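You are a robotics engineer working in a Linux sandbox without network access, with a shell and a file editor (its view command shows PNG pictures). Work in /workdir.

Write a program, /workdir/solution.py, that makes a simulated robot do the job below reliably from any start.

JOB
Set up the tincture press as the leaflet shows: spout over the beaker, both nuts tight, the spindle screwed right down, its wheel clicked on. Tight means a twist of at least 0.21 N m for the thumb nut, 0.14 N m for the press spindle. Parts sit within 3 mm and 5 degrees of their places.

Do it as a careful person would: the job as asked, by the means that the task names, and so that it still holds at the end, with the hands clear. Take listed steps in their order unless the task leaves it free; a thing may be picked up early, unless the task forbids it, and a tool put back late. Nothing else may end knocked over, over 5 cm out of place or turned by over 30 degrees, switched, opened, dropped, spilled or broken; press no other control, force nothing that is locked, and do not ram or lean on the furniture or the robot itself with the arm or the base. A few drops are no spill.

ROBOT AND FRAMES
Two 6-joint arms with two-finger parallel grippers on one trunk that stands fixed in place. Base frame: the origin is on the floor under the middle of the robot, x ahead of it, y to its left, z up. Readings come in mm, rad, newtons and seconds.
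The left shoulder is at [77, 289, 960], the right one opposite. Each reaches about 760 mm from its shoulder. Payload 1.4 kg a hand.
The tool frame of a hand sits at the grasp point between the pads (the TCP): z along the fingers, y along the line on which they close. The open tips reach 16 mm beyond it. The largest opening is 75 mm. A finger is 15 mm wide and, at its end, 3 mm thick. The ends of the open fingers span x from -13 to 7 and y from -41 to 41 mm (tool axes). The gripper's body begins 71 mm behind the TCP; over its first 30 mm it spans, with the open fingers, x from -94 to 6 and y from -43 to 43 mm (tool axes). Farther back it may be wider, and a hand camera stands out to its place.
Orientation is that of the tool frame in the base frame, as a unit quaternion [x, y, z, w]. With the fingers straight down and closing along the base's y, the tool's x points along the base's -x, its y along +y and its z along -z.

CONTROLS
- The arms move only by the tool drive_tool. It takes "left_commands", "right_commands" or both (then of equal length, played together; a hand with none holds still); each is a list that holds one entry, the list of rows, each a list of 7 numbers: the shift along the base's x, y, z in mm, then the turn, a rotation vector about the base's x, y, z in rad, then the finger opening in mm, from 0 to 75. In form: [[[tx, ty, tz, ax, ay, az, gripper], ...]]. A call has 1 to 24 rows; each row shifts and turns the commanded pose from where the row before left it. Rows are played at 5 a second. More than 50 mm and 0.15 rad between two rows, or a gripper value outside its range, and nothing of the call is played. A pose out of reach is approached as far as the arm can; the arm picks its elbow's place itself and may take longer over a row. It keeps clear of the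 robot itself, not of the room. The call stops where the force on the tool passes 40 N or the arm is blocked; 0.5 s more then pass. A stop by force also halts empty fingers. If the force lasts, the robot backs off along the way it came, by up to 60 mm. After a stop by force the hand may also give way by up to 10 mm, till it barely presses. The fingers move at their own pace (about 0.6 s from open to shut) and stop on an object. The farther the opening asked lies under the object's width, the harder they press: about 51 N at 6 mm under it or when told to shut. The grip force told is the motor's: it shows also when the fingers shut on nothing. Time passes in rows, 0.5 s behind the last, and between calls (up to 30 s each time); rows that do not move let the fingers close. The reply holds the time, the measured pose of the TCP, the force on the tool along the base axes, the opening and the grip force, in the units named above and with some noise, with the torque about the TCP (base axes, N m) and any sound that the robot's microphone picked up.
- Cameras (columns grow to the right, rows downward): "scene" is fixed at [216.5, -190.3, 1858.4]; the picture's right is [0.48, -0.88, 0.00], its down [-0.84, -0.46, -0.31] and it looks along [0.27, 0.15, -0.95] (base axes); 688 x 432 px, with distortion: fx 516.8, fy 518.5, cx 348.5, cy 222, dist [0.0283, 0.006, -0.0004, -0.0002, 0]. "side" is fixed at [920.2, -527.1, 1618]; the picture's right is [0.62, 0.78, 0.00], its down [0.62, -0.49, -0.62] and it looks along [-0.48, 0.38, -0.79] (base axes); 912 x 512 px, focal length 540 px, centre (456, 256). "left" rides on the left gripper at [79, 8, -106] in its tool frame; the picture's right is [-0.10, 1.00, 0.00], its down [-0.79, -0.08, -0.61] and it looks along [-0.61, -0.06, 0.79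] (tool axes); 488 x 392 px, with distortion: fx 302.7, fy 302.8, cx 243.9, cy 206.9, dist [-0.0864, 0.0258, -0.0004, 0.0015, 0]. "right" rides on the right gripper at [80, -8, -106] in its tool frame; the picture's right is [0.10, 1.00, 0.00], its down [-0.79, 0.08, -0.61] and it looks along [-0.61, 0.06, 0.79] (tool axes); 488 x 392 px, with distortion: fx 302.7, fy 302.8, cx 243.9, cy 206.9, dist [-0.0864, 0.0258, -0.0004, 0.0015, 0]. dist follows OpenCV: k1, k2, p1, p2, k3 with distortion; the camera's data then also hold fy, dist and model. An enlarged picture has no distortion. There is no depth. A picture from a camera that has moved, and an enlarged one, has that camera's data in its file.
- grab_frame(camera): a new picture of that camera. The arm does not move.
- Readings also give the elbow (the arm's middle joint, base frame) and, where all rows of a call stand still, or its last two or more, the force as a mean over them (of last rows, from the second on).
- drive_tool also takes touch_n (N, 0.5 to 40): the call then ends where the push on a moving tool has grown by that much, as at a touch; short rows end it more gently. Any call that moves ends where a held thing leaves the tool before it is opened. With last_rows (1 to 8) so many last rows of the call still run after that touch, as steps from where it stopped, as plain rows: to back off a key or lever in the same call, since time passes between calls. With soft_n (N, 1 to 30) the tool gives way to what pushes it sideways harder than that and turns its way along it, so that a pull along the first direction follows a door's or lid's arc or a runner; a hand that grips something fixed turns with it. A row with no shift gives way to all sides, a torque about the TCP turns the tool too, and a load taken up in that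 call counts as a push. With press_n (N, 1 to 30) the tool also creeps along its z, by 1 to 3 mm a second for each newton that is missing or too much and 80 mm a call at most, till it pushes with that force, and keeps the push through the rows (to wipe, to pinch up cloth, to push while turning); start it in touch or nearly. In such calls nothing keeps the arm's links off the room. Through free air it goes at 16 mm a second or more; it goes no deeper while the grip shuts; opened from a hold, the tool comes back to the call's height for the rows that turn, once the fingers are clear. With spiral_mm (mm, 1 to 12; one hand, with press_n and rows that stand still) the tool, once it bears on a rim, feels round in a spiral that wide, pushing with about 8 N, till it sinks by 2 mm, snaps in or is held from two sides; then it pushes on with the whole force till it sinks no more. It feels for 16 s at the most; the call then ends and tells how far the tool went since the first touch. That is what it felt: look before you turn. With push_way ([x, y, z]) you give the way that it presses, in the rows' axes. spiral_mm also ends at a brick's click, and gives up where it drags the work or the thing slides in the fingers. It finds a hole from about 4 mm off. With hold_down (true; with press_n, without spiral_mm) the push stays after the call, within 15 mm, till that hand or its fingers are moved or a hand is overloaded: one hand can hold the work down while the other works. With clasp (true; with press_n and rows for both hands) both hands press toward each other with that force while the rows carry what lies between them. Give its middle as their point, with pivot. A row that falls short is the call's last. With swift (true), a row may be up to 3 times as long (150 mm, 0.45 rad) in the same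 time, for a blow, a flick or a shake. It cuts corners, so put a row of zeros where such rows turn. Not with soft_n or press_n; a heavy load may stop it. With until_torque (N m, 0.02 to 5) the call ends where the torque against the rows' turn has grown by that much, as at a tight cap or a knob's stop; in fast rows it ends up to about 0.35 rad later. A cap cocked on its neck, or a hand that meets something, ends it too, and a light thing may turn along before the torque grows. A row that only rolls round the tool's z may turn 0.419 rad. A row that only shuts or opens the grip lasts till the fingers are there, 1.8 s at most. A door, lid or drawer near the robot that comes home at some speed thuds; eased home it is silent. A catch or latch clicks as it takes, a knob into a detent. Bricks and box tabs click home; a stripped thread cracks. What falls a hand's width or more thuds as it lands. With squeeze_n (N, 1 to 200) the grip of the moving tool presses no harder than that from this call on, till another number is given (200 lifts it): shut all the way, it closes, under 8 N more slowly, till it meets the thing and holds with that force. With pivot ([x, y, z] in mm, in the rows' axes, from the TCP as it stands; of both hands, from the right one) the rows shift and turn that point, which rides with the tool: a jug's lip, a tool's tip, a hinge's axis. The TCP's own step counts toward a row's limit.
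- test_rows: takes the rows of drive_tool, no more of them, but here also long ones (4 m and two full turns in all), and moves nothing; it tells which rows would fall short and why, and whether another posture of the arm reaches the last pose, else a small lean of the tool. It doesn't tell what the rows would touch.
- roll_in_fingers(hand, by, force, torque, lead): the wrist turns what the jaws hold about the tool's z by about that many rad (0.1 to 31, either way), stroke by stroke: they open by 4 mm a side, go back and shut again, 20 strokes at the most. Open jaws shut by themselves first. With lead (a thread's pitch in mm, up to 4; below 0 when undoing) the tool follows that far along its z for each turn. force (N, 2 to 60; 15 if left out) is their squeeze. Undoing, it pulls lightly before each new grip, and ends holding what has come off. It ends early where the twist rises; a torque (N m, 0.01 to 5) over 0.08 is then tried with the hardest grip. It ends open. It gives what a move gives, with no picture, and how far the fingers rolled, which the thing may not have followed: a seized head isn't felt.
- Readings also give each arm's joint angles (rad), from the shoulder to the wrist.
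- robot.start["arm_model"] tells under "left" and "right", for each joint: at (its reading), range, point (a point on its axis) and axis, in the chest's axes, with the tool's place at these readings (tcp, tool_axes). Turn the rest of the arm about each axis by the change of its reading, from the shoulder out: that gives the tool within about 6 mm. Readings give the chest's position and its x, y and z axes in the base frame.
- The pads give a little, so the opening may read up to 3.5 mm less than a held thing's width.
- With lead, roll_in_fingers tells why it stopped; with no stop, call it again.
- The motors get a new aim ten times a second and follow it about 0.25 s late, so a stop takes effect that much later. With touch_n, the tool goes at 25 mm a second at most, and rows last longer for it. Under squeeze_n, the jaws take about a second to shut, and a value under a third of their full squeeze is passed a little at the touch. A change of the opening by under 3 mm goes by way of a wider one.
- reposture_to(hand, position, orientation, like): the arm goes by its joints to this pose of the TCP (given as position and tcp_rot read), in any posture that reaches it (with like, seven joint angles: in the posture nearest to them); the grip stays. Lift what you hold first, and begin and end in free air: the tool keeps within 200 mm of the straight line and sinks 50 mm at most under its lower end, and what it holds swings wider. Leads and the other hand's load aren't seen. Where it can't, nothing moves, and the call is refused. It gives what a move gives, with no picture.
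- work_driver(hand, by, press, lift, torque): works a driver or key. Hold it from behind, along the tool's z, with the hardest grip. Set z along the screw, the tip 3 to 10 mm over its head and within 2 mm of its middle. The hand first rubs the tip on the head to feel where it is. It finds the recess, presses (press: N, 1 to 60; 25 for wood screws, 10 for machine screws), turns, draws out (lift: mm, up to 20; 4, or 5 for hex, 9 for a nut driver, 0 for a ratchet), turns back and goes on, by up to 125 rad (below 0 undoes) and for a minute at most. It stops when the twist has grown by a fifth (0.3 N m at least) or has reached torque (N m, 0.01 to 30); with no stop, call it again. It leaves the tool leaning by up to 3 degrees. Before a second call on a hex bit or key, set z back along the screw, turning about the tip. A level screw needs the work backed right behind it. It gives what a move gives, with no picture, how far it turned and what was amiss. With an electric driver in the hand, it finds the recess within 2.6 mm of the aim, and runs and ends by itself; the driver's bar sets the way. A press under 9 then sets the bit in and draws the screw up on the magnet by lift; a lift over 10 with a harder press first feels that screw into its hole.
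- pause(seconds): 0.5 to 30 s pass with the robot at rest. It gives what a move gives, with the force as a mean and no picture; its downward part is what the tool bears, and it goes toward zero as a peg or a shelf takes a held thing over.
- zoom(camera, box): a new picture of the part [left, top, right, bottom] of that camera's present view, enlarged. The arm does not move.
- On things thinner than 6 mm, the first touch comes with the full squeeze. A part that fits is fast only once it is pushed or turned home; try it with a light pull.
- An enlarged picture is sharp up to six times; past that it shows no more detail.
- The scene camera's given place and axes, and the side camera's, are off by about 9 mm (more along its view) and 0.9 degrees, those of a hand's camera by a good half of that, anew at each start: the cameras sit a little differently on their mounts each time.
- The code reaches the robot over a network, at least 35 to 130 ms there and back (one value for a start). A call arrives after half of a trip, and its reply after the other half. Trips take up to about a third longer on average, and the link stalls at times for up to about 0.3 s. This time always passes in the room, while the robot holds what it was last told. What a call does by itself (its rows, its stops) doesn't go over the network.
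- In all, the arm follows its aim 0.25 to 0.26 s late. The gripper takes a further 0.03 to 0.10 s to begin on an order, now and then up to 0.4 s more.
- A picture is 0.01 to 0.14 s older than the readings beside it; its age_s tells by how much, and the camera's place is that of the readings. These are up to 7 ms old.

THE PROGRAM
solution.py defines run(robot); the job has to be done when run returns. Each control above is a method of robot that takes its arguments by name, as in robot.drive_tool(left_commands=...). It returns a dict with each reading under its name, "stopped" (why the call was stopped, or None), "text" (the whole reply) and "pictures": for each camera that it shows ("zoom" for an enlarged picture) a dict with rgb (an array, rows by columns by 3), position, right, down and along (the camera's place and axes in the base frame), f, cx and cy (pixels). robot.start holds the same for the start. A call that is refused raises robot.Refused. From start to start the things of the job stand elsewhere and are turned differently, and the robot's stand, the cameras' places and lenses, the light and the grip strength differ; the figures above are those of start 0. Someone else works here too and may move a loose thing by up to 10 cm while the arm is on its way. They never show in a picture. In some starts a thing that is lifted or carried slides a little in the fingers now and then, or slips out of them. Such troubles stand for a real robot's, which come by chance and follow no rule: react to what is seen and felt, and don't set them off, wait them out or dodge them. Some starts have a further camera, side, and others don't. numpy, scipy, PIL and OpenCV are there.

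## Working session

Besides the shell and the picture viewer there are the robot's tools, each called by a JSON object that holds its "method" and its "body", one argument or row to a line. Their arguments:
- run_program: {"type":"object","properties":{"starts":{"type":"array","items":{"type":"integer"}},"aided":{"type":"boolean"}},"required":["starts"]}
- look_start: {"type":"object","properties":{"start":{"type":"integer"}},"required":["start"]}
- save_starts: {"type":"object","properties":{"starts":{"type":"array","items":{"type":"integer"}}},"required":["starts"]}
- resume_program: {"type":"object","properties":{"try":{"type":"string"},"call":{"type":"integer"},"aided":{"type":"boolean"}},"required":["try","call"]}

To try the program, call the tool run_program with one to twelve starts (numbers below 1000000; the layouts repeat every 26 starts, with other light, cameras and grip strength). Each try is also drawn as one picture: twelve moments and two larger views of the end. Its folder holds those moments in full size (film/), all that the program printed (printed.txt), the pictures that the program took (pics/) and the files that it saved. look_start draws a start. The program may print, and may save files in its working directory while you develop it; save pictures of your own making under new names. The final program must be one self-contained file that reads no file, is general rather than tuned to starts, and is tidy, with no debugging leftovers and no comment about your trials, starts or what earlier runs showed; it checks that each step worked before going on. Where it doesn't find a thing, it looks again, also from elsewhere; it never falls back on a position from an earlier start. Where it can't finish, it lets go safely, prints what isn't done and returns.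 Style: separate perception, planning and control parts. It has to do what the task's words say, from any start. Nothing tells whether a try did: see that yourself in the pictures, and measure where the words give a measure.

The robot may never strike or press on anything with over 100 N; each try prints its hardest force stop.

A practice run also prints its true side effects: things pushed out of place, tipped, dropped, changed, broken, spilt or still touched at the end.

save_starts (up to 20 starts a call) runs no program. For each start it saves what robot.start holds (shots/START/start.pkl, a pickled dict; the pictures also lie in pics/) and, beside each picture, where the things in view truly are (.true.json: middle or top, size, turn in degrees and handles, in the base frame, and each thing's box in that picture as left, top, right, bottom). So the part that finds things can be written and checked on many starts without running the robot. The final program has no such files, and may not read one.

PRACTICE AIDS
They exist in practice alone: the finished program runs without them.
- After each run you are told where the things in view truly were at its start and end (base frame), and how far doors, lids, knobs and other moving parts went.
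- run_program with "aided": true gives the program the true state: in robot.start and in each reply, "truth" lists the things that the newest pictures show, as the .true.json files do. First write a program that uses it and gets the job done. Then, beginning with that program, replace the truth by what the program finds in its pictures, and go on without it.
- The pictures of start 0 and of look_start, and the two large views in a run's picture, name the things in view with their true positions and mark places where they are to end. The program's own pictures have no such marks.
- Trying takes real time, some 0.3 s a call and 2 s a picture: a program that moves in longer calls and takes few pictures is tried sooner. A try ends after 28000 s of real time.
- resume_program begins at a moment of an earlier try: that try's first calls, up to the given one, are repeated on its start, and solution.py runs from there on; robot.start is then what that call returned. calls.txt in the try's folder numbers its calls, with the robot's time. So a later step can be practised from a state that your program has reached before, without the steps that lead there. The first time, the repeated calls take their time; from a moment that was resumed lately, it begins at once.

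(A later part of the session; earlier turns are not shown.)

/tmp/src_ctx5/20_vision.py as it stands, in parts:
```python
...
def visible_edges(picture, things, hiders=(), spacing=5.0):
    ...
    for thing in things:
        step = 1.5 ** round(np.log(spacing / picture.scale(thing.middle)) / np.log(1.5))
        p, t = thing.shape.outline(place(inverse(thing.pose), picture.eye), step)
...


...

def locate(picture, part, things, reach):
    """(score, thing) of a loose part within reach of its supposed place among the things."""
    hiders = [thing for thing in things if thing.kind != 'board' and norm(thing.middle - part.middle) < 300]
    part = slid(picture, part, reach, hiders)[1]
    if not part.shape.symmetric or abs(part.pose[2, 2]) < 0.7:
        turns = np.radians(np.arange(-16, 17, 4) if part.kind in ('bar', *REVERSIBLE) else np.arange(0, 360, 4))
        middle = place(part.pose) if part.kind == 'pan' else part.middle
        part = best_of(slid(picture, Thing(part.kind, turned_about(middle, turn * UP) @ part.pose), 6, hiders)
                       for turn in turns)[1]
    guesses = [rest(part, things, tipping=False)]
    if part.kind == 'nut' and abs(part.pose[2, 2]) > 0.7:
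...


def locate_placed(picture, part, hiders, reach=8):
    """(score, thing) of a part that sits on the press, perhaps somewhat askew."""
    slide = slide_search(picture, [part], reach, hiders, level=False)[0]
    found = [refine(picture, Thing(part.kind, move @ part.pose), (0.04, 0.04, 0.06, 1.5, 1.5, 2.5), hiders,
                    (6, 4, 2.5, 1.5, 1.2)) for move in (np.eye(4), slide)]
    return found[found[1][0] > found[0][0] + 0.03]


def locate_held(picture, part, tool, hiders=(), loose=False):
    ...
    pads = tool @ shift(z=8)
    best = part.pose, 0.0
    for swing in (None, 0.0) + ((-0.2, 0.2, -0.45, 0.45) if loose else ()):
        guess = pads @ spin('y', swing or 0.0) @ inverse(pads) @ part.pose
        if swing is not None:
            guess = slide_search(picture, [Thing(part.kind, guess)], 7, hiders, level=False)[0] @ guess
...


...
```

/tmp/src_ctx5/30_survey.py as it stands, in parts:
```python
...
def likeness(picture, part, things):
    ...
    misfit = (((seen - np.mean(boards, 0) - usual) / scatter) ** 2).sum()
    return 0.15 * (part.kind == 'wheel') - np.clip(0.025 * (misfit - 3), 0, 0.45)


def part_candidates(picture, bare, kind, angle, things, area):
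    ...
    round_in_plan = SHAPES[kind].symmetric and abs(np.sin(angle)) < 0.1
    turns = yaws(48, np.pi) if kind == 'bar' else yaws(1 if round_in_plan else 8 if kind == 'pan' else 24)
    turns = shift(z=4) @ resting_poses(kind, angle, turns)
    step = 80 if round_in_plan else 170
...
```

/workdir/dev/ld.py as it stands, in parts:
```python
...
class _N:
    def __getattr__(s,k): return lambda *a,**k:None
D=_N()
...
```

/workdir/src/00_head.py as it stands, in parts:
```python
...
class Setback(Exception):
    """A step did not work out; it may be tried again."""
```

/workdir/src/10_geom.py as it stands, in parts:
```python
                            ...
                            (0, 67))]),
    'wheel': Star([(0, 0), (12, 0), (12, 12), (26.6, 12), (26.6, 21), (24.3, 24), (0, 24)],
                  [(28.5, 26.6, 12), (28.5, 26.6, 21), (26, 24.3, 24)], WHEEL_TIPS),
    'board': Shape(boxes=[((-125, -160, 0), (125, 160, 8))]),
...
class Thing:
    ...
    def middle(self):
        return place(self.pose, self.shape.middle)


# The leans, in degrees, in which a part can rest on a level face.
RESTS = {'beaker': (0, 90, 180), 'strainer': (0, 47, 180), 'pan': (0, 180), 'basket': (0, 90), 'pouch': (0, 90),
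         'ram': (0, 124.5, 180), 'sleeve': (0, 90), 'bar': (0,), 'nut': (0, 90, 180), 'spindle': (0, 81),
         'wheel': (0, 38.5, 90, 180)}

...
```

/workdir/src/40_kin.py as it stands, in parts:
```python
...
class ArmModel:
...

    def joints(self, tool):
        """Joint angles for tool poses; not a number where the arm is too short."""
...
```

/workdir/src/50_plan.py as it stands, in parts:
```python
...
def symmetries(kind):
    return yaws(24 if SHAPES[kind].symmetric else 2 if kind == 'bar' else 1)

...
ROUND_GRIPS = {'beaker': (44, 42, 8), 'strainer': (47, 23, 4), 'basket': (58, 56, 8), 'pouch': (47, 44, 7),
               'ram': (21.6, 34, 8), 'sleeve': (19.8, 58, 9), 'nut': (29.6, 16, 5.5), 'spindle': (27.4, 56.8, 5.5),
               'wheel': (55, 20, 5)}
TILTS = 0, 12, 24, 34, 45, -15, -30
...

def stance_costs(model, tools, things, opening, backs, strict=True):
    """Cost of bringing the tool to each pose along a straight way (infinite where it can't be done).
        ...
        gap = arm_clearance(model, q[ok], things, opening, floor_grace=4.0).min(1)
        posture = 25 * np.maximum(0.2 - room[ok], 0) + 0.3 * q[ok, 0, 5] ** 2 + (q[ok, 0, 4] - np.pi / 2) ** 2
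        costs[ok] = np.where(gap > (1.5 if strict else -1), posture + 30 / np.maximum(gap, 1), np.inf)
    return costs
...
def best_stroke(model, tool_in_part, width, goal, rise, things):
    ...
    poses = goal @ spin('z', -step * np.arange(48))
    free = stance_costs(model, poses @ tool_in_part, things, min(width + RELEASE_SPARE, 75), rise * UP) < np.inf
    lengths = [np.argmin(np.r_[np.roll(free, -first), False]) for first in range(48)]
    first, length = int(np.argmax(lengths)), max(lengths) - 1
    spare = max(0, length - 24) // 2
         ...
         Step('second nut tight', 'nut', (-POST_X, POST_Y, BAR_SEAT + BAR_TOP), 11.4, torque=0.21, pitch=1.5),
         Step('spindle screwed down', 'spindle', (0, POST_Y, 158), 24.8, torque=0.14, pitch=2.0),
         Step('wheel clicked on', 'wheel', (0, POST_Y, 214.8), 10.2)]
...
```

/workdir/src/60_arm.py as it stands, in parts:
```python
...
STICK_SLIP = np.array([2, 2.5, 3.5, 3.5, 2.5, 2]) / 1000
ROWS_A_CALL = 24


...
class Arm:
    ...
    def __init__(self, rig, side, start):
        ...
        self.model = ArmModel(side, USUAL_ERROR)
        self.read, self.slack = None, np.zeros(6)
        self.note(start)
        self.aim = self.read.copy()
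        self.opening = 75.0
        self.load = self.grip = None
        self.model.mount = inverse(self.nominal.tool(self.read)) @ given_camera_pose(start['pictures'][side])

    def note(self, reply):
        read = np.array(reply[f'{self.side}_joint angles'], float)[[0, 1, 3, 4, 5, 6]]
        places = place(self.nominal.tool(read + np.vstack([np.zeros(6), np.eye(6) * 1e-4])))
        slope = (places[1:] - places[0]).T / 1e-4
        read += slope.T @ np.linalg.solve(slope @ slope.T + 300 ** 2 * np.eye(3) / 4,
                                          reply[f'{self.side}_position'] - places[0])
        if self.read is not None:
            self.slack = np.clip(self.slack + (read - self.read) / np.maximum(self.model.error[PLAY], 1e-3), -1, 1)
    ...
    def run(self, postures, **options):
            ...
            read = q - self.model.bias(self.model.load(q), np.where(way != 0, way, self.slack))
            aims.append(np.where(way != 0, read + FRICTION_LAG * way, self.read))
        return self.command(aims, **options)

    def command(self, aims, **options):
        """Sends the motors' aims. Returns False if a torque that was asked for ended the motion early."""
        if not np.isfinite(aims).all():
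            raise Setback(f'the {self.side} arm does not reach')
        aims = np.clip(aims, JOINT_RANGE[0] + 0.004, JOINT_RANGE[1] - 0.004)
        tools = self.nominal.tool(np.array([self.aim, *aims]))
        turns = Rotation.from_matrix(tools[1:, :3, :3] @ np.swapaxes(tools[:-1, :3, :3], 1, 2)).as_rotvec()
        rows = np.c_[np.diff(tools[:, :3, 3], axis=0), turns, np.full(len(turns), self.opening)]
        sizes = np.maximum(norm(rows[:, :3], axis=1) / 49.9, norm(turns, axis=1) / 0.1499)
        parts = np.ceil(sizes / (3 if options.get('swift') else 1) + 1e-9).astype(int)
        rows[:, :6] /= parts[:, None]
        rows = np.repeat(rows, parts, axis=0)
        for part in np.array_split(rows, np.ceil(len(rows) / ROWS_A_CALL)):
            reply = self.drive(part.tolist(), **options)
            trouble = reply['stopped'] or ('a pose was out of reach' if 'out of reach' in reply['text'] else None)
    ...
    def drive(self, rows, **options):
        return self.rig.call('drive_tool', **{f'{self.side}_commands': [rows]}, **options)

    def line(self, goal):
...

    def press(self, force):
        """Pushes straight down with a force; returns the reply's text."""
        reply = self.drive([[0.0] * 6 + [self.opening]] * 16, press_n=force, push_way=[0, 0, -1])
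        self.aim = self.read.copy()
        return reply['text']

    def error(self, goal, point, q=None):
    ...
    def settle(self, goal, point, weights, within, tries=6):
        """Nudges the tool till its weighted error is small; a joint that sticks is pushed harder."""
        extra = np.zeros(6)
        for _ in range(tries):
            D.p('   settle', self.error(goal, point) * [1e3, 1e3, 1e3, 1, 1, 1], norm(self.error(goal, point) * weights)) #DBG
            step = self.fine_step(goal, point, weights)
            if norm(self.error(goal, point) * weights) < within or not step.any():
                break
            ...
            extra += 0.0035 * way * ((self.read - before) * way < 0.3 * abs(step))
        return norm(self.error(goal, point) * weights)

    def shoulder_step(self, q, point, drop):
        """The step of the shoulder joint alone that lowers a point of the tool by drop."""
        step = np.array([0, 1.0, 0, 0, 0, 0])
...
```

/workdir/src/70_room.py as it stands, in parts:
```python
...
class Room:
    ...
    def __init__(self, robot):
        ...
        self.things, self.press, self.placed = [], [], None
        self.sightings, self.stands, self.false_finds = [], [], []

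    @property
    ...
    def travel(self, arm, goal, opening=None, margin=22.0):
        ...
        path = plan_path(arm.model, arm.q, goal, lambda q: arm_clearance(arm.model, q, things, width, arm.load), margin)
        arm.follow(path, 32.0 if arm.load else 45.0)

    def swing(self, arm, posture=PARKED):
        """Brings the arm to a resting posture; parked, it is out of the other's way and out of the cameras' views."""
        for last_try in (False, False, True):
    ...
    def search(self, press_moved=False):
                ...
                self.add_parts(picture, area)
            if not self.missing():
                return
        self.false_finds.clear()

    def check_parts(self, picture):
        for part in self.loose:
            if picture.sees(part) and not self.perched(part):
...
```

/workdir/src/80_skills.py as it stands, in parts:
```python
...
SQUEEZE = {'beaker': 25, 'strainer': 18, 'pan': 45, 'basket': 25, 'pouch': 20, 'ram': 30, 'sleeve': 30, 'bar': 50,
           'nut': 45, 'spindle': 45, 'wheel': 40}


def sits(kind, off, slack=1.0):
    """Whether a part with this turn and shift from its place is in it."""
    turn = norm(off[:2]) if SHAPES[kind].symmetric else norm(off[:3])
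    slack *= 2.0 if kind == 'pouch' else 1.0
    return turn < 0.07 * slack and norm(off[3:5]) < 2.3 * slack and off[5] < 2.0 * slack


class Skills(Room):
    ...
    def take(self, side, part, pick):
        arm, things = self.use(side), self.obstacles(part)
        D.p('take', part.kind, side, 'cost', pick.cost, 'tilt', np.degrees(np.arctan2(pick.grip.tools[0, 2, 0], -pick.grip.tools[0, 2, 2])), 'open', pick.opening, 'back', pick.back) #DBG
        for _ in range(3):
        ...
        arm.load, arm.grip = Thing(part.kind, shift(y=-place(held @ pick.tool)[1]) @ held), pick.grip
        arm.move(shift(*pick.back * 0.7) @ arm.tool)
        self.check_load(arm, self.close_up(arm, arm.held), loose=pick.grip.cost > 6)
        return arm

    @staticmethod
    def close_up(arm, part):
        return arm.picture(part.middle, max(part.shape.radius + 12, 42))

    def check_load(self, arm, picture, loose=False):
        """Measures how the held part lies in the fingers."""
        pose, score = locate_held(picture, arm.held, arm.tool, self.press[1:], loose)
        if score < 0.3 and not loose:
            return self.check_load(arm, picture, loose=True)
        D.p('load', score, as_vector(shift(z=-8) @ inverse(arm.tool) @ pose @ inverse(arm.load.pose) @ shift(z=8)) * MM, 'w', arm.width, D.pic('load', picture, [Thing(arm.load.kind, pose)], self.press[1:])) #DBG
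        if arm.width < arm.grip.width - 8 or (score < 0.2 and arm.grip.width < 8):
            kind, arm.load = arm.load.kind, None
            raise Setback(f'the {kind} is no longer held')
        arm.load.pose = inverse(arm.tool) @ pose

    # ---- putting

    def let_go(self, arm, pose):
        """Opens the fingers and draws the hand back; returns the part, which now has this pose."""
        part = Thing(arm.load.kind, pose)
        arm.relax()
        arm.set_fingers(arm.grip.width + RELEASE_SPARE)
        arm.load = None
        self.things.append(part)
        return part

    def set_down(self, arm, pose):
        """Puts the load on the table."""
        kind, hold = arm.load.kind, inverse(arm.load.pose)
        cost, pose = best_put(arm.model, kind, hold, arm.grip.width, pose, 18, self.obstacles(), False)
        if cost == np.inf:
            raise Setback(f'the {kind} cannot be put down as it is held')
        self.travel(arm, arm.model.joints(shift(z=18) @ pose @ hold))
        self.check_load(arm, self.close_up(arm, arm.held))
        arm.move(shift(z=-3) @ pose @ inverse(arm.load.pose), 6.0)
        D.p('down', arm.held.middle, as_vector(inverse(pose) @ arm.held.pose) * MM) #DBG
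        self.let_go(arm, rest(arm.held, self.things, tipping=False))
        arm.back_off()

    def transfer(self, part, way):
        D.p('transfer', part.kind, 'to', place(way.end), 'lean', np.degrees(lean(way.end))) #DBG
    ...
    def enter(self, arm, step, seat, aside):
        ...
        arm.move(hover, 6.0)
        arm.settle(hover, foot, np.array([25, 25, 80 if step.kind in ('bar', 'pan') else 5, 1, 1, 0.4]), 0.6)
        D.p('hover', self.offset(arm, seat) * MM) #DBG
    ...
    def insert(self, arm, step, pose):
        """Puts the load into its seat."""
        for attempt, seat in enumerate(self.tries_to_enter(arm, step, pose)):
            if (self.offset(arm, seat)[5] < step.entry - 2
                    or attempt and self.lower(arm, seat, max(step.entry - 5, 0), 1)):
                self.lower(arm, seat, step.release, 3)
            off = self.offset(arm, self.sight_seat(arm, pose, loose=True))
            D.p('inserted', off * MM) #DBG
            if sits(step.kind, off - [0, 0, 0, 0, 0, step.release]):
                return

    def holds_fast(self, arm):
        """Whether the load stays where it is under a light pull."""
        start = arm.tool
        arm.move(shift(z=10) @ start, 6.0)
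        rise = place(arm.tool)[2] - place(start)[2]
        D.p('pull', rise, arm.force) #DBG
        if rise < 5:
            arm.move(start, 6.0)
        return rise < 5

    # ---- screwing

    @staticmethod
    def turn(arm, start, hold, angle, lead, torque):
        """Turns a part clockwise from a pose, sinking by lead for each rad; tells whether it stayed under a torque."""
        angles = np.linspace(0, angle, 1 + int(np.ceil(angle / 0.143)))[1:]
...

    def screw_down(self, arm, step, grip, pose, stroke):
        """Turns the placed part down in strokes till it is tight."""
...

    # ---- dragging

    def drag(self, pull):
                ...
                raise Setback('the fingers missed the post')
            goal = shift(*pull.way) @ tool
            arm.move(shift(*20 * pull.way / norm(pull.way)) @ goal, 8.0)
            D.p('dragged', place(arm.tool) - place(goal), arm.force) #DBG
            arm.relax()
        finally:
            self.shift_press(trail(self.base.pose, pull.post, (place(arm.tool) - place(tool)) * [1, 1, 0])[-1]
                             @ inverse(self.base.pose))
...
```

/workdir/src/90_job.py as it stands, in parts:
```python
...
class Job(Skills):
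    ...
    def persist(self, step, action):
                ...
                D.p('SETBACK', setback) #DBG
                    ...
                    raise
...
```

```bash
cd /workdir; cat > /tmp/e1.py <<'E'
def sub(f,a,b,n=1):
    s=open(f).read(); assert s.count(a)>=1,(f,a); assert n!=1 or s.count(a)==1,(f,a,s.count(a)); open(f,'w').write(s.replace(a,b))
h='src/00_head.py'; g='src/10_geom.py'; p='src/50_plan.py'; v='src/20_vision.py'; sv='src/30_survey.py'; k='src/40_kin.py'; ar='src/60_arm.py'; ro='src/70_room.py'; sk='src/80_skills.py'; jb='src/90_job.py'
E
cp /tmp/e1.py dev/ed.py; python3 - <<'E'
exec(open('/workdir/dev/ed.py').read())
sub(g,"""Star([(0, 0), (12, 0), (12, 12), (26.6, 12), (26.6, 21), (24.3, 24), (0, 24)],
                  [(28.5, 26.6, 12), (28.5, 26.6, 21), (26, 24.3, 24)], WHEEL_TIPS),""","""Star([(0, 0), (12, 0), (12, 13.5), (26.6, 13.5), (26.6, 21.4), (23.9, 24), (0, 24)],
                  [(28.5, 26.6, 13.5), (28.5, 26.6, 21.4), (25.6, 23.9, 24)], WHEEL_TIPS),""")
sub(g,'''        return place(self.pose, self.shape.middle)
''','''        return place(self.pose, self.shape.middle)

    @property
    def looks(self):
        """The thing in those turns about its axis that only its outline tells apart."""
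        return [Thing(self.kind, self.pose @ turn) for turn in self.shape.looks]
''')
sub(v,"picture.scale(thing.middle)) / np.log(1.5))","picture.scale(place(thing.pose))) / np.log(1.5))")
sub(v,'''def locate(picture, part, things, reach):
    """(score, thing) of a loose part within reach of its supposed place among the things."""
    hiders = [thing for thing in things if thing.kind != 'board' and norm(thing.middle - part.middle) < 300]
    part = slid(picture, part, reach, hiders)[1]
    if not part.shape.symmetric or abs(part.pose[2, 2]) < 0.7:
        turns = np.radians(np.arange(-16, 17, 4) if part.kind in ('bar', *REVERSIBLE) else np.arange(0, 360, 4))
        middle = place(part.pose) if part.kind == 'pan' else part.middle
        part = best_of(slid(picture, Thing(part.kind, turned_about(middle, turn * UP) @ part.pose), 6, hiders)
                       for turn in turns)[1]
''','''def best_turn(picture, part, hiders):
    """The part, turned about the vertical so that the most of its edges are met; in doubt it is turned least."""
    middle, found = place(part.pose) if part.kind == 'pan' else part.middle, []
    for turn in np.radians(np.arange(-16, 17, 4) if part.kind in ('bar', *REVERSIBLE) else np.arange(-180, 180, 4)):
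        score, thing = slid(picture, Thing(part.kind, turned_about(middle, turn * UP) @ part.pose), 6, hiders)
        evidence = (score - 0.1) * len(visible_edges(picture, [thing], hiders)[0])
        found.append((evidence * (1 - 0.03 * min(abs(turn), 1)), thing))
    return best_of(found)[1]


def locate(picture, part, things, reach):
    """(score, thing) of a loose part within reach of its supposed place among the things."""
    hiders = [thing for thing in things if thing.kind != 'board' and norm(thing.middle - part.middle) < 300]
    part = best_of(slid(picture, look, reach, hiders) for look in part.looks)[1]
    if not part.shape.symmetric or abs(part.pose[2, 2]) < 0.7:
        part = best_of(slid(picture, look, 3, hiders) for look in best_turn(picture, part, hiders).looks)[1]
''')
sub(v,'''    slide = slide_search(picture, [part], reach, hiders, level=False)[0]
    found = [refine(picture, Thing(part.kind, move @ part.pose), (0.04, 0.04, 0.06, 1.5, 1.5, 2.5), hiders,
                    (6, 4, 2.5, 1.5, 1.2)) for move in (np.eye(4), slide)]
    return found[found[1][0] > found[0][0] + 0.03]
''','''    guesses = [part] + [moved([look], slide_search(picture, [look], reach, hiders, level=False)[0])[0]
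                        for look in part.looks]
    found = [refine(picture, guess, (0.04, 0.04, 0.06, 1.5, 1.5, 2.5), hiders, (6, 4, 2.5, 1.5, 1.2))
             for guess in guesses]
    return best_of(found) if best_of(found)[0] > found[0][0] + 0.03 else found[0]
''')
sub(v,'''    best = part.pose, 0.0
    for swing in (None, 0.0) + ((-0.2, 0.2, -0.45, 0.45) if loose else ()):
        guess = pads @ spin('y', swing or 0.0) @ inverse(pads) @ part.pose
''','''    best = part.pose, 0.0
    for swing, look in [(None, part), *itertools.product((0.0, -0.2, 0.2, -0.45, 0.45) if loose else (0.0,), part.looks)]:
        guess = pads @ spin('y', swing or 0.0) @ inverse(pads) @ look.pose
''')
sub(sv,"return 0.15 * (part.kind == 'wheel') - np.clip(","return -np.clip(")
sub(sv,"""    turns = yaws(48, np.pi) if kind == 'bar' else yaws(1 if round_in_plan else 8 if kind == 'pan' else 24)
""","""    turns = (SHAPES[kind].looks[::2] if round_in_plan else yaws(48, np.pi) if kind == 'bar'
             else yaws(8 if kind == 'pan' else 24))
""")
sub(p,"return yaws(24 if SHAPES[kind].symmetric else 2 if kind == 'bar' else 1)","return yaws({'pan': 1, 'bar': 2, 'wheel': WHEEL_TIPS}.get(kind, 24))")
sub(p,"'wheel': (55, 20, 5)}","'wheel': (55.6, 27.5, 10)}")
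E
cat > /tmp/t.py <<'E'
import sys; sys.path.insert(0,'/workdir/dev')
from ld import *
for r in ('024_start52','024_start1','024_start13'):
  L=pics(r)
  for i,d in enumerate(L):
    if d['tag'] in('pan','wheel') and d['mount'] is not None:
        th=TH(d['things'])[0]; t=[t for t in d['truth'] if t['name']=={'pan':'drip pan','wheel':'hand wheel'}[d['tag']]][0]
        out=[]
        for e in (0,2.):
            g=Thing(th.kind,shift(*place(th.pose))@spin('z',np.radians(t['yaw'])+e)); t0=time.time()
            s,x=locate(P(d),g,TH(d['hiders']),24); out.append('%.2f dyaw %.0f lean %.1f %.1fs'%(s,np.degrees(wrap(heading(x.pose)-np.radians(t['yaw']))),np.degrees(lean(x.pose)),time.time()-t0))
        print(r,i,d['tag'],'was %.0f'%np.degrees(wrap(heading(th.pose)-np.radians(t['yaw']))),out)
m=ArmModel('right',USUAL_ERROR)
for r in range(380,520,20):
    out=[]
    for gr in grips('nut'):
        goal=shift(60+r,-300,740+177.6); pose,st=best_stroke(m,gr.tools[0],29.6,goal,23,[])
        q=m.joints(pose@spin('z',-np.linspace(0,st,20))@gr.tools[0]); out.append('%d:%d/%.2f'%(np.degrees(np.arctan2(gr.tools[0,2,0],-gr.tools[0,2,2])).round(),np.degrees(st),np.nanmin(q[:,2]) if st else 0))
    print(r,out)
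print([np.degrees(np.arctan2(g.tools[0,2,0],-g.tools[0,2,2])).round() for g in grips('wheel')])
E
export OMP_NUM_THREADS=1; python3 /tmp/t.py 2>&1 | grep -v Warn
```

```text
024_start52 67 pan was 99 ['0.64 dyaw 1 lean 0.9 2.8s', '0.64 dyaw 1 lean 0.9 2.9s']
024_start52 71 pan was -121 ['0.60 dyaw 1 lean 1.3 2.4s', '0.59 dyaw 1 lean 1.4 2.7s']
024_start52 75 pan was 102 ['0.60 dyaw 1 lean 1.0 2.8s', '0.60 dyaw 1 lean 0.9 3.0s']
024_start52 79 pan was -34 ['0.59 dyaw -0 lean 0.8 2.5s', '0.48 dyaw 14 lean 1.2 2.4s']
024_start52 80 pan was 150 ['0.60 dyaw -0 lean 0.9 2.6s', '0.60 dyaw -0 lean 0.9 2.8s']
024_start52 84 pan was -0 ['0.65 dyaw -0 lean 1.2 2.9s', '0.66 dyaw -0 lean 1.1 2.9s']
024_start52 88 pan was 1 ['0.63 dyaw 1 lean 0.9 2.6s', '0.63 dyaw 1 lean 0.9 2.4s']
024_start52 91 pan was 141 ['0.61 dyaw -1 lean 0.5 2.6s', '0.61 dyaw -1 lean 0.5 2.4s']
024_start52 95 pan was -3 ['0.68 dyaw -0 lean 0.6 2.6s', '0.62 dyaw 3 lean 0.5 2.9s']
024_start52 96 pan was -0 ['0.62 dyaw -0 lean 0.8 2.5s', '0.62 dyaw -0 lean 0.8 2.9s']
024_start52 99 pan was -0 ['0.57 dyaw -0 lean 0.6 2.7s', '0.57 dyaw -0 lean 0.4 2.6s']
024_start1 60 pan was -1 ['0.52 dyaw -1 lean 1.5 3.7s', '0.52 dyaw -1 lean 1.5 3.0s']
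024_start1 309 wheel was 80 ['0.63 dyaw -0 lean 0.5 0.6s', '0.63 dyaw 128 lean 0.5 0.5s']
024_start13 60 pan was -1 ['0.53 dyaw -1 lean 1.3 2.6s', '0.53 dyaw -1 lean 1.3 2.6s']
380 ['0:180/1.19', '12:45/1.30', '24:45/1.32', '34:37/1.40', '45:29/1.53', '-15:180/1.45', '-30:180/1.43']
400 ['0:82/1.10', '12:37/1.25', '24:37/1.31', '34:37/1.28', '45:29/1.42', '-15:180/1.33', '-30:180/1.30']
420 ['0:45/1.11', '12:29/1.19', '24:29/1.17', '34:29/1.31', '45:29/1.29', '-15:180/1.19', '-30:165/1.25']
440 ['0:22/1.09', '12:22/1.13', '24:22/1.16', '34:29/1.17', '45:29/1.16', '-15:165/1.06', '-30:165/1.10']
460 ['0:0/0.00', '12:14/1.07', '24:14/1.16', '34:14/1.21', '45:14/1.24', '-15:135/0.93', '-30:149/1.04']
480 ['0:0/0.00', '12:7/1.01', '24:14/0.99', '34:14/1.05', '45:14/1.09', '-15:90/0.79', '-30:135/0.97']
500 ['0:0/0.00', '12:0/0.00', '24:7/0.99', '34:14/0.86', '45:14/0.92', '-15:0/0.00', '-30:119/0.89']
[np.float64(-0.0), np.float64(12.0), np.float64(24.0), np.float64(34.0), np.float64(45.0), np.float64(-15.0), np.float64(-30.0)]
```

```bash
cd /workdir; python3 - <<'E'
exec(open('/workdir/dev/ed.py').read())
sub(h,'''    """A step did not work out; it may be tried again."""
''','''    """A step did not work out; it may be tried again."""


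class Blocked(Setback):
    """An arm was stopped by what it met."""
''')
sub(p,"'sleeve': (19.8, 58, 9)","'sleeve': (19.8, 58, 12)")
sub(p,"""    free = stance_costs(model, poses @ tool_in_part, things, min(width + RELEASE_SPARE, 75), rise * UP) < np.inf
""","""    free = stance_costs(model, poses @ tool_in_part, things, min(width + RELEASE_SPARE, 75), rise * UP) < np.inf
    free &= model.joints(poses @ tool_in_part)[:, 2] > SUPPLE_ELBOW - 0.1
""")
sub(p,"""        posture = 25 * np.maximum(0.2 - room[ok], 0) + 0.3 * q[ok, 0, 5] ** 2 + (q[ok, 0, 4] - np.pi / 2) ** 2
""","""        elbow, swing, roll = q[ok, 0][:, [2, 4, 5]].T
        posture = (25 * np.maximum(0.2 - room[ok], 0) + 8 * np.maximum(SUPPLE_ELBOW - elbow, 0)
                   + 0.3 * roll ** 2 + (swing - np.pi / 2) ** 2)
""")
sub(p,'''def stance_costs(''','''# With its elbow bent less than this, the arm is stiff and clumsy.
SUPPLE_ELBOW = 1.0


def stance_costs(''')
sub(p,"24.8, torque=0.14, pitch=2.0)","24.8, torque=0.14, pitch=4.0)")

# ---- arm
sub(ar,"ROWS_A_CALL = 24\n","AIM_DOUBT = np.diag([0.012] * 3 + [3.0] * 3) ** 2\nROWS_A_CALL = 24\n")
sub(ar,"""        self.read, self.slack = None, np.zeros(6)
        self.note(start)
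        self.aim = self.read.copy()
""","""        self.read, self.slack, self.way = None, np.zeros(6), np.zeros(6)
        self.note(start)
        self.aim, self.aim_doubt = self.read.copy(), AIM_DOUBT / 4
""")
sub(ar,"""        places = place(self.nominal.tool(read + np.vstack([np.zeros(6), np.eye(6) * 1e-4])))
        slope = (places[1:] - places[0]).T / 1e-4
        read += slope.T @ np.linalg.solve(slope @ slope.T + 300 ** 2 * np.eye(3) / 4,
                                          reply[f'{self.side}_position'] - places[0])
""","""        slope = self.nominal.jacobian(read)[3:]
        read += slope.T @ np.linalg.solve(slope @ slope.T + 150 ** 2 * np.eye(3),
                                          reply[f'{self.side}_position'] - place(self.nominal.tool(read)))
""")
sub(k,'''    def joints(self, tool):''','''    def jacobian(self, q):
        """The tool's turn and shift, in base axes, for each rad of each joint."""
        tool, others = self.tool(q), self.tool(q + 1e-4 * np.eye(6))
        turns = Rotation.from_matrix(others[:, :3, :3] @ tool[:3, :3].T).as_rotvec()
        return np.c_[turns, place(others) - place(tool)].T / 1e-4

    def joints(self, tool):''')
sub(ar,'''            aims.append(np.where(way != 0, read + FRICTION_LAG * way, self.read))
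        return self.command(aims, **options)
''','''            aims.append(np.where(way != 0, read + FRICTION_LAG * way, self.read))
        self.way = way
        return self.command(aims, **options)

    def lose_aim(self):
        """After a stop the motors aim at about where the arm is."""
        self.aim, self.aim_doubt = self.read.copy(), AIM_DOUBT

    def check_aim(self):
        """Corrects the supposed aim by how far the joints trail it after a run through free air."""
        to_joints, went = inverse(self.nominal.jacobian(self.aim)), self.way != 0
        slope, surprise = to_joints[went], (self.read + FRICTION_LAG * self.way - self.aim)[went]
        gain = self.aim_doubt @ slope.T @ inverse(slope @ self.aim_doubt @ slope.T + 0.004 ** 2 * np.eye(len(slope)))
        D.aim(self, to_joints @ gain @ surprise) #DBG
        self.aim = self.aim + to_joints @ gain @ surprise
        self.aim_doubt = self.aim_doubt - gain @ slope @ self.aim_doubt + AIM_DOUBT / 300
''')
sub(ar,'''                self.aim = self.read.copy()
                if 'left the tool' in trouble:
                    self.load = None
                if 'until_torque' in options and 'torque' in trouble:
                    return False
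                raise Setback(f'the {self.side} arm was stopped: {trouble}')
''','''                self.lose_aim()
                if 'until_torque' in options and 'torque' in trouble:
                    return False
                raise Blocked(f'the {self.side} arm was stopped: {trouble}')
''')
sub(ar,'''        return self.rig.call('drive_tool', **{f'{self.side}_commands': [rows]}, **options)
''','''        reply = self.rig.call('drive_tool', **{f'{self.side}_commands': [rows]}, **options)
        if self.load and 'left the tool' in (reply['stopped'] or ''):
            kind, self.load = self.load.kind, None
            self.lose_aim()
            raise Setback(f'the {kind} has slipped out of the fingers')
        return reply
''')
sub(ar,'''    def press(self, force):
        """Pushes straight down with a force; returns the reply's text."""
        reply = self.drive([[0.0] * 6 + [self.opening]] * 16, press_n=force, push_way=[0, 0, -1])
        self.aim = self.read.copy()
        return reply['text']
''','''    def press(self, force, **options):
        """Pushes straight down with a force; returns the reply's text."""
        reply = self.drive([[0.0] * 6 + [self.opening]] * 12, press_n=force, push_way=[0, 0, -1], **options)
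        self.lose_aim()
        return reply['text']
''')
sub(ar,'''        """Nudges the tool till its weighted error is small; a joint that sticks is pushed harder."""
        extra = np.zeros(6)
        for _ in range(tries):
''','''        """Nudges the tool till its weighted error is small, asking less each time; a joint that sticks is pushed harder."""
        extra = np.zeros(6)
        for count in range(tries):
''')
sub(ar,"* weights) < within or not step.any():","* weights) < within * (1 + count / 3) or not step.any():")
sub(ar,"""        return norm(self.error(goal, point) * weights)

    def shoulder_step""","""
    def shoulder_step""")
sub(ro,"""        arm.follow(path, 32.0 if arm.load else 45.0)
""","""        arm.follow(path, 32.0 if arm.load else 45.0)
        if not arm.load:
            arm.check_aim()
""")
sub(ro,"self.sightings, self.stands, self.false_finds = [], [], []","self.sightings, self.stands, self.false_finds = [], [], []\n        self.vain_searches = 0")
sub(ro,"""            if not self.missing():
                return
        self.false_finds.clear()
""","""            if not self.missing():
                self.vain_searches = 0
                return
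        self.vain_searches += 1
        self.false_finds.clear()
""")

# ---- skills
sub(sk,'''def sits(kind, off, slack=1.0):
    """Whether a part with this turn and shift from its place is in it."""
    turn = norm(off[:2]) if SHAPES[kind].symmetric else norm(off[:3])
    slack *= 2.0 if kind == 'pouch' else 1.0
    return turn < 0.07 * slack and norm(off[3:5]) < 2.3 * slack and off[5] < 2.0 * slack
''','''RUNNING_SQUEEZE, FULL_SQUEEZE, WRIST_FRICTION = 12, 200, 0.09


def sits(step, off, held=False):
    """Whether a part with this turn and shift from its seat is in it; one that is still held is judged harder."""
    turn = norm(off[:2]) if SHAPES[step.kind].symmetric else norm(off[:3])
    play = 6.0 if step.kind == 'pouch' else 2.2 if step.kind == 'strainer' and held else 3.2
    rise = 3.0 if step.torque else np.clip(0.4 * step.entry, 2.0 if held else 2.8, 5.0)
    return turn < (0.16 if step.kind == 'pouch' else 0.07 if held else 0.085) and norm(off[3:5]) < play and off[5] < rise
''')
sub(sk,"""           'nut': 45, 'spindle': 45, 'wheel': 40}


""","""           'nut': 45, 'spindle': 45, 'wheel': 60}
""")
sub(sk,'"""Opens the fingers and draws the hand back; returns the part, which now has this pose."""','"""Opens the fingers; returns the part, which now has this pose."""')
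sub(sk,"1, 1, 0.4]), 0.6)","1, 1, 0.4]), 0.65)")
sub(sk,'''        for attempt, seat in enumerate(self.tries_to_enter(arm, step, pose)):
            if (self.offset(arm, seat)[5] < step.entry - 2
                    or attempt and self.lower(arm, seat, max(step.entry - 5, 0), 1)):
                self.lower(arm, seat, step.release, 3)
            off = self.offset(arm, self.sight_seat(arm, pose, loose=True))
            D.p('inserted', off * MM) #DBG
            if sits(step.kind, off - [0, 0, 0, 0, 0, step.release]):
                return

    def holds_fast(self, arm):
        """Whether the load stays where it is under a light pull."""
        start = arm.tool
        arm.move(shift(z=10) @ start, 6.0)
''','''        for attempt, seat in enumerate(self.tries_to_enter(arm, step, pose)):
            if step.kind in ('sleeve', 'bar') and self.offset(arm, seat)[5] > step.entry - 2.5:
                self.feel_in(arm, seat)
            if (self.offset(arm, seat)[5] < step.entry - 2
                    or attempt and self.lower(arm, seat, max(step.entry - 5, 0), 1)):
                self.lower(arm, seat, step.release, 3)
            off = self.offset(arm, self.sight_seat(arm, pose, loose=True))
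            D.p('inserted', off * MM) #DBG
            if sits(step, off - [0, 0, 0, 0, 0, step.release], held=True):
                return

    def feel_in(self, arm, seat):
        """Feels round for the mouth of the seat."""
        text = arm.press(6, spiral_mm=4)
        D.p('felt', self.offset(arm, seat) * MM, arm.force, D.brief(D.last), D.true(arm.held)) #DBG
        return text

    @staticmethod
    def holds_fast(arm):
        """Whether the load stays where it is under a light pull."""
        start = arm.tool
        with suppress(Blocked):
            arm.move(shift(z=10) @ start, 6.0)
''')
sub(sk,'''            off = self.offset(arm, self.sight_seat(arm, pose, loose=True))
            D.p('on thread', off * MM) #DBG
            if sits(step.kind, off - [0, 0, 0, 0, 0, step.entry - 1.5]):
                hold = inverse(arm.load.pose)
                self.turn(arm, shift(z=off[5] - 3) @ seat, hold, stroke, step.pitch / (2 * np.pi), 0.25)
''','''            if norm(self.offset(arm, seat)[3:5]) > D.feel_over: self.feel_in(arm, seat) #DBG
            off = self.offset(arm, self.sight_seat(arm, pose, loose=True))
            D.p('on thread', off * MM) #DBG
            if sits(step, off - [0, 0, 0, 0, 0, step.entry - 2], held=True):
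                hold = inverse(arm.load.pose)
                with suppress(Blocked):
                    self.turn(arm, shift(z=off[5] - 3) @ seat, hold, stroke, step.pitch / (2 * np.pi), 0.25)
''')
a=open(sk).read(); i=a.index("    def screw_down"); j=a.index("    # ---- dragging")
a=a[:i]+'''    @staticmethod
    def tighten(arm, axis, torque):
        """Turns on in small steps till the twist is well over a torque; returns the twist that was reached."""
        start, twists = arm.tool, [0.0]
        for angle in np.arange(1, 25) * 0.025:
            arm.run(arm.model.joints(np.array([turned_about(axis, -angle * UP) @ start] * 3)))
            twists.append(arm.moment[2] - WRIST_FRICTION)
            if min(twists[-2:]) > 1.4 * torque or twists[-1] > 2.3 * torque:
                break
        D.p('tighten', np.array(twists[1:]) * 100, 'turned %.0f' % (-as_vector(arm.tool @ inverse(start))[2] * 1e3), arm.force, 'lag6 %.1f' % ((arm.aim - arm.read)[5] * 1e3)) #DBG
        arm.relax()
        return np.mean(twists[-2:])

    def screw_down(self, arm, step, grip, pose, stroke):
        """Runs the placed part down in strokes with a light grip till it is snug, then tightens it with a hard one."""
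        part, hold, lead = self.placed, grip.tools[0], step.pitch / (2 * np.pi)
        off, seat = self.sight_placed(arm, pose)
        height, snug, twist = off[5], False, 0.0
        arm.move(shift(z=height) @ seat @ hold, 12.0)
        for _ in range(int(1.3 * step.entry / (lead * stroke)) + 8):
            guess = Thing(part.kind, shift(z=height) @ seat)
            picture = self.close_up(arm, guess)
            score, thing = locate_placed(picture, guess, self.press[1:], 5)
            off = as_vector(inverse(seat) @ thing.pose)
            D.p('  seen', score, off * MM, 'height', height, D.true(thing), D.pic('screw', picture, [thing], self.press[1:])) #DBG
            if score < 0.2:
                raise Setback(f'the {part.kind} is not on its thread')
            seat, height = seat @ shift(*off[3:5] / 3), (height + off[5]) / 2
            part.pose = shift(z=height) @ pose
            arm.settle(shift(z=height) @ seat @ hold, (0, 0, 10), np.array([15, 15, 2, 0.7, 0.7, 0.7]), 1.2, 2)
            arm.set_fingers(0, squeeze_n=FULL_SQUEEZE if snug else RUNNING_SQUEEZE)
            if abs(arm.width + 1 - grip.width) > 5:
                raise Setback(f'the fingers missed the {part.kind}')
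            if snug:
                twist = self.tighten(arm, place(seat), step.torque)
                snug = twist > step.torque / 2
            else:
                snug = not self.turn(arm, shift(z=height - 0.5) @ seat, hold, stroke, lead, 0.15)
            arm.set_fingers(grip.width + 16)
            if twist > 1.4 * step.torque:
                return
            turned = (0.5 - heading(inverse(seat) @ arm.tool @ inverse(hold))) % (2 * np.pi) - 0.5
            height -= lead * turned
            back = np.linspace(turned, 0, 1 + int(np.ceil(abs(turned) / 0.4)))
            arm.run(arm.model.joints(shift(z=height) @ seat @ spin('z', -np.r_[back, 0]) @ hold), swift=True)
            arm.check_aim()
        raise Setback(f'the {part.kind} does not get tight')

    def click_on(self, arm, step, pose):
        """Pushes the wheel onto the spindle till it holds."""
        for seat in self.tries_to_enter(arm, step, pose):
            if D.wheel(self, arm, step, pose, seat) and self.holds_fast(arm): return #DBG

'''+a[j:]
open(sk,'w').write(a)
sub(sk,'''            goal = shift(*pull.way) @ tool
            arm.move(shift(*20 * pull.way / norm(pull.way)) @ goal, 8.0)
            D.p('dragged', place(arm.tool) - place(goal), arm.force) #DBG
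            arm.relax()
        finally:
''','''            goal, ahead, lead = shift(*pull.way) @ tool, pull.way / norm(pull.way), 20.0
            for _ in range(3):
                arm.move(shift(*lead * ahead) @ goal, 8.0)
                D.p('dragged', place(arm.tool) - place(goal), arm.force) #DBG
                short = (place(goal) - place(arm.tool)) @ ahead
                if short < 12:
                    break
                lead = min(lead + short, 90.0)
        finally:
            arm.relax()
''')

# ---- job
sub(jb,"""                if not attempts_left:
                    raise
""","""                if not attempts_left or (self.vain_searches > 2 and step and step.kind in self.missing()):
                    raise
""")
sub(jb,'''        """Lifts the load clear of the press and sets it down wherever there is room."""
        above = TABLE + POST_TOP + HOVER - place(arm.held.pose)[2]
        if above > 0 and arm.load.kind in ('sleeve', 'bar', 'pouch') and norm(arm.held.middle - self.base.middle) < 150:
            arm.move(shift(z=above) @ arm.tool, 8.0)
''','''        """Lifts the load clear of the press and sets it down wherever there is room; one that holds fast is left."""
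        foot = place(inverse(self.base.pose) @ arm.held.pose)
        if (abs(foot[:2]) < (88, 69)).all() and foot[2] < STEPS[-1].seat[2, 3] + 2 * HOVER:
            if self.holds_fast(arm):
                self.placed = self.let_go(arm, arm.held.pose)
                return
            if arm.load.kind in ('sleeve', 'bar', 'pouch') and foot[2] < POST_TOP:
                arm.move(shift(z=POST_TOP + HOVER - foot[2]) @ arm.tool, 8.0)
''')
sub(jb,'''        for pulls_left in range(8, 0, -1):
            if awkwardness(self.models, self.base.pose) < (3.0 if pulls_left == 8 else 4.5):
                return
''','''        for _ in range(12):
            if awkwardness(self.models, self.base.pose) < 2.5:
                return
''')
sub(jb,'''            pose = self.placed.pose #DBG
        if not sits(step.kind, self.sight_placed(arm, pose)[0], slack=D.slack):
            self.placed = None
            raise''','''        if not sits(step, self.sight_placed(arm, pose)[0]):
            if not (fresh or step.torque or step.kind == 'wheel'):
                self.placed = None
            raise''')
sub(sk,'''        arm.move(shift(*pick.back * 0.7) @ arm.tool)
''','''        if perched and self.holds_fast(arm):
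            self.placed = self.let_go(arm, arm.held.pose)
            raise Setback(f'the {part.kind} is stuck on the press')
        arm.move(shift(*pick.back * 0.7) @ arm.tool)
''')
sub(sk,"        arm, things = self.use(side), self.obstacles(part)\n","        arm, things, perched = self.use(side), self.obstacles(part), self.perched(part)\n")
E
cat dev/tsv.py | head -30; cat dev/sv.py | head -40
```

```text
exec(open('/workdir/dev/sv.py').read())
def one(s):
    pic,base,truth,_=cached(s); th=fixed(s)+[base]; F=workplace(th); t=time.time()
    off=place(base.pose)-[t for t in truth if t['name']=='press base'][0]['centre']; off[2]=0; txt=f'{s}:'
    f=find_parts(pic,[st.kind for st in STEPS],th,(F,(-560,-240),(560,400)))
    def nm(x):
        t=min(truth,key=lambda t:norm((x.middle-off-t['centre'])[:2])); d=norm((x.middle-off-t['centre'])[:2])
        return ('!'+KIND[t['name']][:4] if KIND[t['name']]!=x.kind else ('/%d:%d'%(np.degrees(lean(x.pose)),t['tilt']) if max(np.degrees(lean(x.pose)),t['tilt'])>3 else '')+('d%d'%d if d>4 else '')) if d<15 else '!-'
    for x in f: txt+=' %s%.2f%s'%(x.kind[:4],x.score,nm(x))
    bad=sorted([(a,b) for a,b in D.rivals if '!' in nm(b)],key=lambda e:-e[0])[:4]
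    print(txt,'n=%d'%len(f),'| BAD',*['%s%.2f%s/%d'%(b.kind[:4],a,nm(b),np.degrees(lean(b.pose))) for a,b in bad],'%.0fs'%(time.time()-t),flush=True)
pmap(one,SV if len(sys.argv)<2 else eval(sys.argv[1]))
exec(open('/workdir/dev/ld.py').read().split("if __name__")[0]); exec(open('/workdir/dev/hcommon.py').read())
SV=(2,3,4,6,8,9,10,12,13,14)
def mosaic(s):
    L=pickle.load(open(f'/workdir/runs/012_start{s}/log.pkl','rb'))['log']; tiles=[l for l in L if l['tag']=='tile']; truth=[l for l in L if l['tag']=='full'][0]['truth']
    area=np.array([(x,y,740) for x in (-100,1050) for y in (-750,900)],float)
    return top_view(tiles,given_camera_pose(tiles[0]),area),truth
def cached(s):
    rgb,f,c,pose,blank,b,truth,boards=pickle.load(open(f'/tmp/sv{s}.pkl','rb')); pic=Picture(rgb,f,c,pose); pic.blank=blank
    return pic,Thing('base',b),truth,[Thing('board',p) for _,p in boards]
def crop(pic,things,middle,r,k=3):
    u=pic.pixels(middle).astype(int); n=int(r*pic.scale(middle)); lo=np.maximum(u-n,0)
    sub=Picture(np.ascontiguousarray(pic.rgb[lo[1]:u[1]+n,lo[0]:u[0]+n]),pic.focal,pic.centre+.5-lo,pic.pose); return overlay(sub,things,k=k)
def fixed(s): return TH(pickle.load(open(f'/tmp/fx{s}.pkl','rb')))
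def pmap(f,l):
    import multiprocessing as mp
    cv2.setNumThreads(1)
    with mp.Pool(2) as p: return p.map(f,l,1)
```

```bash
cd /workdir; cat > dev/h8.py <<'E'
def brief(r): return ' | '.join(l for l in r['text'].splitlines() if not l.startswith(('left_','right_','chest','t:','truth','left joints allow','right joints allow')))[:400]
def d_true(thing):
    c=[t for t in getattr(D,'truth',None) or [] if KIND.get(t['name'])==thing.kind]
    if not c: return ''
    t=min(c,key=lambda t:norm(np.array(t['centre'])-thing.middle)); return 'TRUE %s %s y%d t%d'%([int(v) for v in t['centre']],[int(v) for v in t['foot_top_z']],t['yaw'],t['tilt'])
def d_found(job,picture,found):
    D.p('found',*['%s %.2f %s l%d'%(t.kind,t.score,t.middle.round(),np.degrees(lean(t.pose))) for t in found],'of',job.missing(),D.pic('top',picture.halved,job.things+found))
def d_save(job,tag):
    st=dict(things=[(t.kind,t.pose) for t in job.things],press=[job.things.index(t) for t in job.press],placed=job.placed and job.things.index(job.placed),sightings=job.sightings,stands=job.stands,
      arms={s:(a.model.error,a.model.mount,a.slack,a.aim,a.opening) for s,a in job.arms.items()},cameras=job.cameras,aligned=job.aligned,done=len(job.done))
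    pickle.dump(st,open('ck_%d.pkl'%D.n,'wb')); D.p('CHECKPOINT',tag,D.n,'cpu %.0f'%time.process_time()); pickle.dump(D.tr,open('track.pkl','wb'))
def step_done(job,step):
    part=job.press[-1]; D.p('DONE',step.name,d_true(part),'want',part.middle); d_save(job,step.kind)
def d_aim(arm,c):
    if abs(c).max()>.005: D.p('aim',arm.side,c*1e3)
_call=D.call
def d_call(name,args,reply):
    _call(name,args,reply)
    if name!='zoom' and not reply.get('stopped'):
        b=' | '.join(l for l in brief(reply).split(' | ') if l and not l.startswith('stops so far'))
        if b: D.p('TEXT',b)
def wheel(job,arm,step,pose,seat):
    say=lambda *a:D.p(*a,job.offset(arm,seat)*MM,arm.force,d_true(arm.held),d_true(job.press[-1]))
    if job.offset(arm,seat)[5]>step.entry-3.5:
        if 'click' in job.feel_in(arm,seat): return True
    else: job.lower(arm,seat,0,0)
    for f in (10,15,20,25,30):
        off=job.offset(arm,job.sight_seat(arm,pose,loose=True)); say('wheel seen',off*MM)
        if not sits(step,off-[0,0,0,0,0,4],held=True): return False
        text=arm.press(f); say('press',f)
        if 'click' in text: break
    off=job.offset(arm,job.sight_seat(arm,pose,loose=True)); say('wheel end',off*MM)
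    return True
D.brief,D.true,D.found,D.save,D.step_done,D.wheel,D.aim,D.call,D.feel_over=brief,d_true,d_found,d_save,step_done,wheel,d_aim,d_call,1.2
_persist=Job.persist
def persist(job,step,action):
    def act():
        try: return action()
        except Setback: d_save(job,'setback'); raise
    return _persist(job,step,act)
Job.persist=persist
_run=run
def run(robot):
    keep_start(robot)
    try: _run(robot)
    except Exception: D.p(traceback.format_exc()); print(traceback.format_exc()[-300:])
    print(D.n,round(D.t),round(time.time()-D.t0))
E
sed -i 's/(F,(-560,-240),(560,400)))/(F,(-560,-240),(560,400)),lambda t:True)/' dev/tsv.py
sed -i 's/def __getattr__(s,k): return lambda \*a,\*\*k:None/def __getattr__(s,k): return lambda *a,**k:None/' dev/ld.py
export OMP_NUM_THREADS=1; ls /tmp/sv2.pkl && timeout 550 python3 dev/tsv.py 2>&1 | cut -c1-330
```

```text
/tmp/sv2.pkl
3: beak0.89 bar0.77 nut0.73 nut0.72 slee0.70 slee0.69 ram0.67/10:12 bask0.65 pouc0.62 pan0.61/19:18 stra0.60/24:25 spin0.59 whee0.52 n=13 | BAD stra0.49!beak/1 slee0.42!stra/6 spin0.38!beak/1 beak0.38!stra/15 60s
2: beak0.84 bask0.83 ram0.80 nut0.76 slee0.75 nut0.74 bar0.73 pouc0.68/17:18 stra0.66/21:22 spin0.65 slee0.64 pan0.52 whee0.50 n=13 | BAD stra0.49!beak/1 beak0.48!stra/12 slee0.44!stra/1 slee0.36!bar/0 79s
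4: beak0.87 bar0.81/4:4 nut0.78 slee0.78 slee0.76 nut0.75 stra0.69 ram0.67 bask0.64 spin0.60 pan0.59 pouc0.56/15:14 whee0.55/23:24 n=13 | BAD beak0.52!stra/1 pouc0.50!beak/0 stra0.48!beak/0 spin0.41!stra/1 74s
6: beak0.87 bar0.82 slee0.81 slee0.76 nut0.72 nut0.70 stra0.67 ram0.66 pan0.63 bask0.62 spin0.56 whee0.52 pouc0.51 n=13 | BAD beak0.56!stra/12 stra0.51!beak/1 spin0.49!-/82 nut0.39!bar/0 70s
9: slee0.86 bar0.86d4 beak0.83 bask0.81/10:11 slee0.77d6 ram0.75 pouc0.74d4 nut0.73d4 stra0.73 spin0.62d5 nut0.62/32:30 pan0.58 whee0.54d5 n=13 | BAD stra0.50!beak/1 pouc0.40!beak/0 beak0.39!stra/1 nut0.36!pouc/0 66s
8: beak0.83 bar0.77/4:0 nut0.73 slee0.73 nut0.72 bask0.71 stra0.67 ram0.66 spin0.63 pouc0.61 whee0.56 pan0.52/14:11 n=12 | BAD beak0.67!stra/12 stra0.45!beak/0 nut0.43!stra/12 nut0.43!spin/0 88s
12: beak0.85/17:18 slee0.82 bar0.79 slee0.74 nut0.73 stra0.72 ram0.72 nut0.71 pouc0.71 bask0.65 pan0.57 spin0.54 whee0.49 n=13 | BAD beak0.53!stra/1 nut0.50!stra/0 spin0.41!stra/0 stra0.40!beak/25 72s
10: beak0.84 bar0.83 slee0.74 nut0.74 slee0.74 ram0.66d4 pan0.63 pouc0.62 spin0.62 stra0.59/24:25 bask0.74!- whee0.55 nut0.46!- n=13 | BAD bask0.74!-/91 slee0.53!-/0 slee0.53!-/0 bask0.46!-/88 89s
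13: beak0.87 bask0.86 slee0.83 ram0.82 bar0.75 nut0.73 stra0.68/23:22 nut0.67 spin0.65 pouc0.63 whee0.60 pan0.59 slee0.66/90:90 n=13 | BAD slee0.52!-/89 stra0.48!beak/0 bar0.37!-/9 beak0.36!stra/13 42s
14: beak0.82/14:23 slee0.78 nut0.77 bar0.75/12:12 ram0.72 slee0.72 bask0.71 nut0.69 stra0.67 pouc0.61 whee0.61 spin0.58 pan0.57 n=13 | BAD beak0.52!stra/13 stra0.50!beak/35 slee0.47!bar/1 spin0.44!stra/1 60s
```

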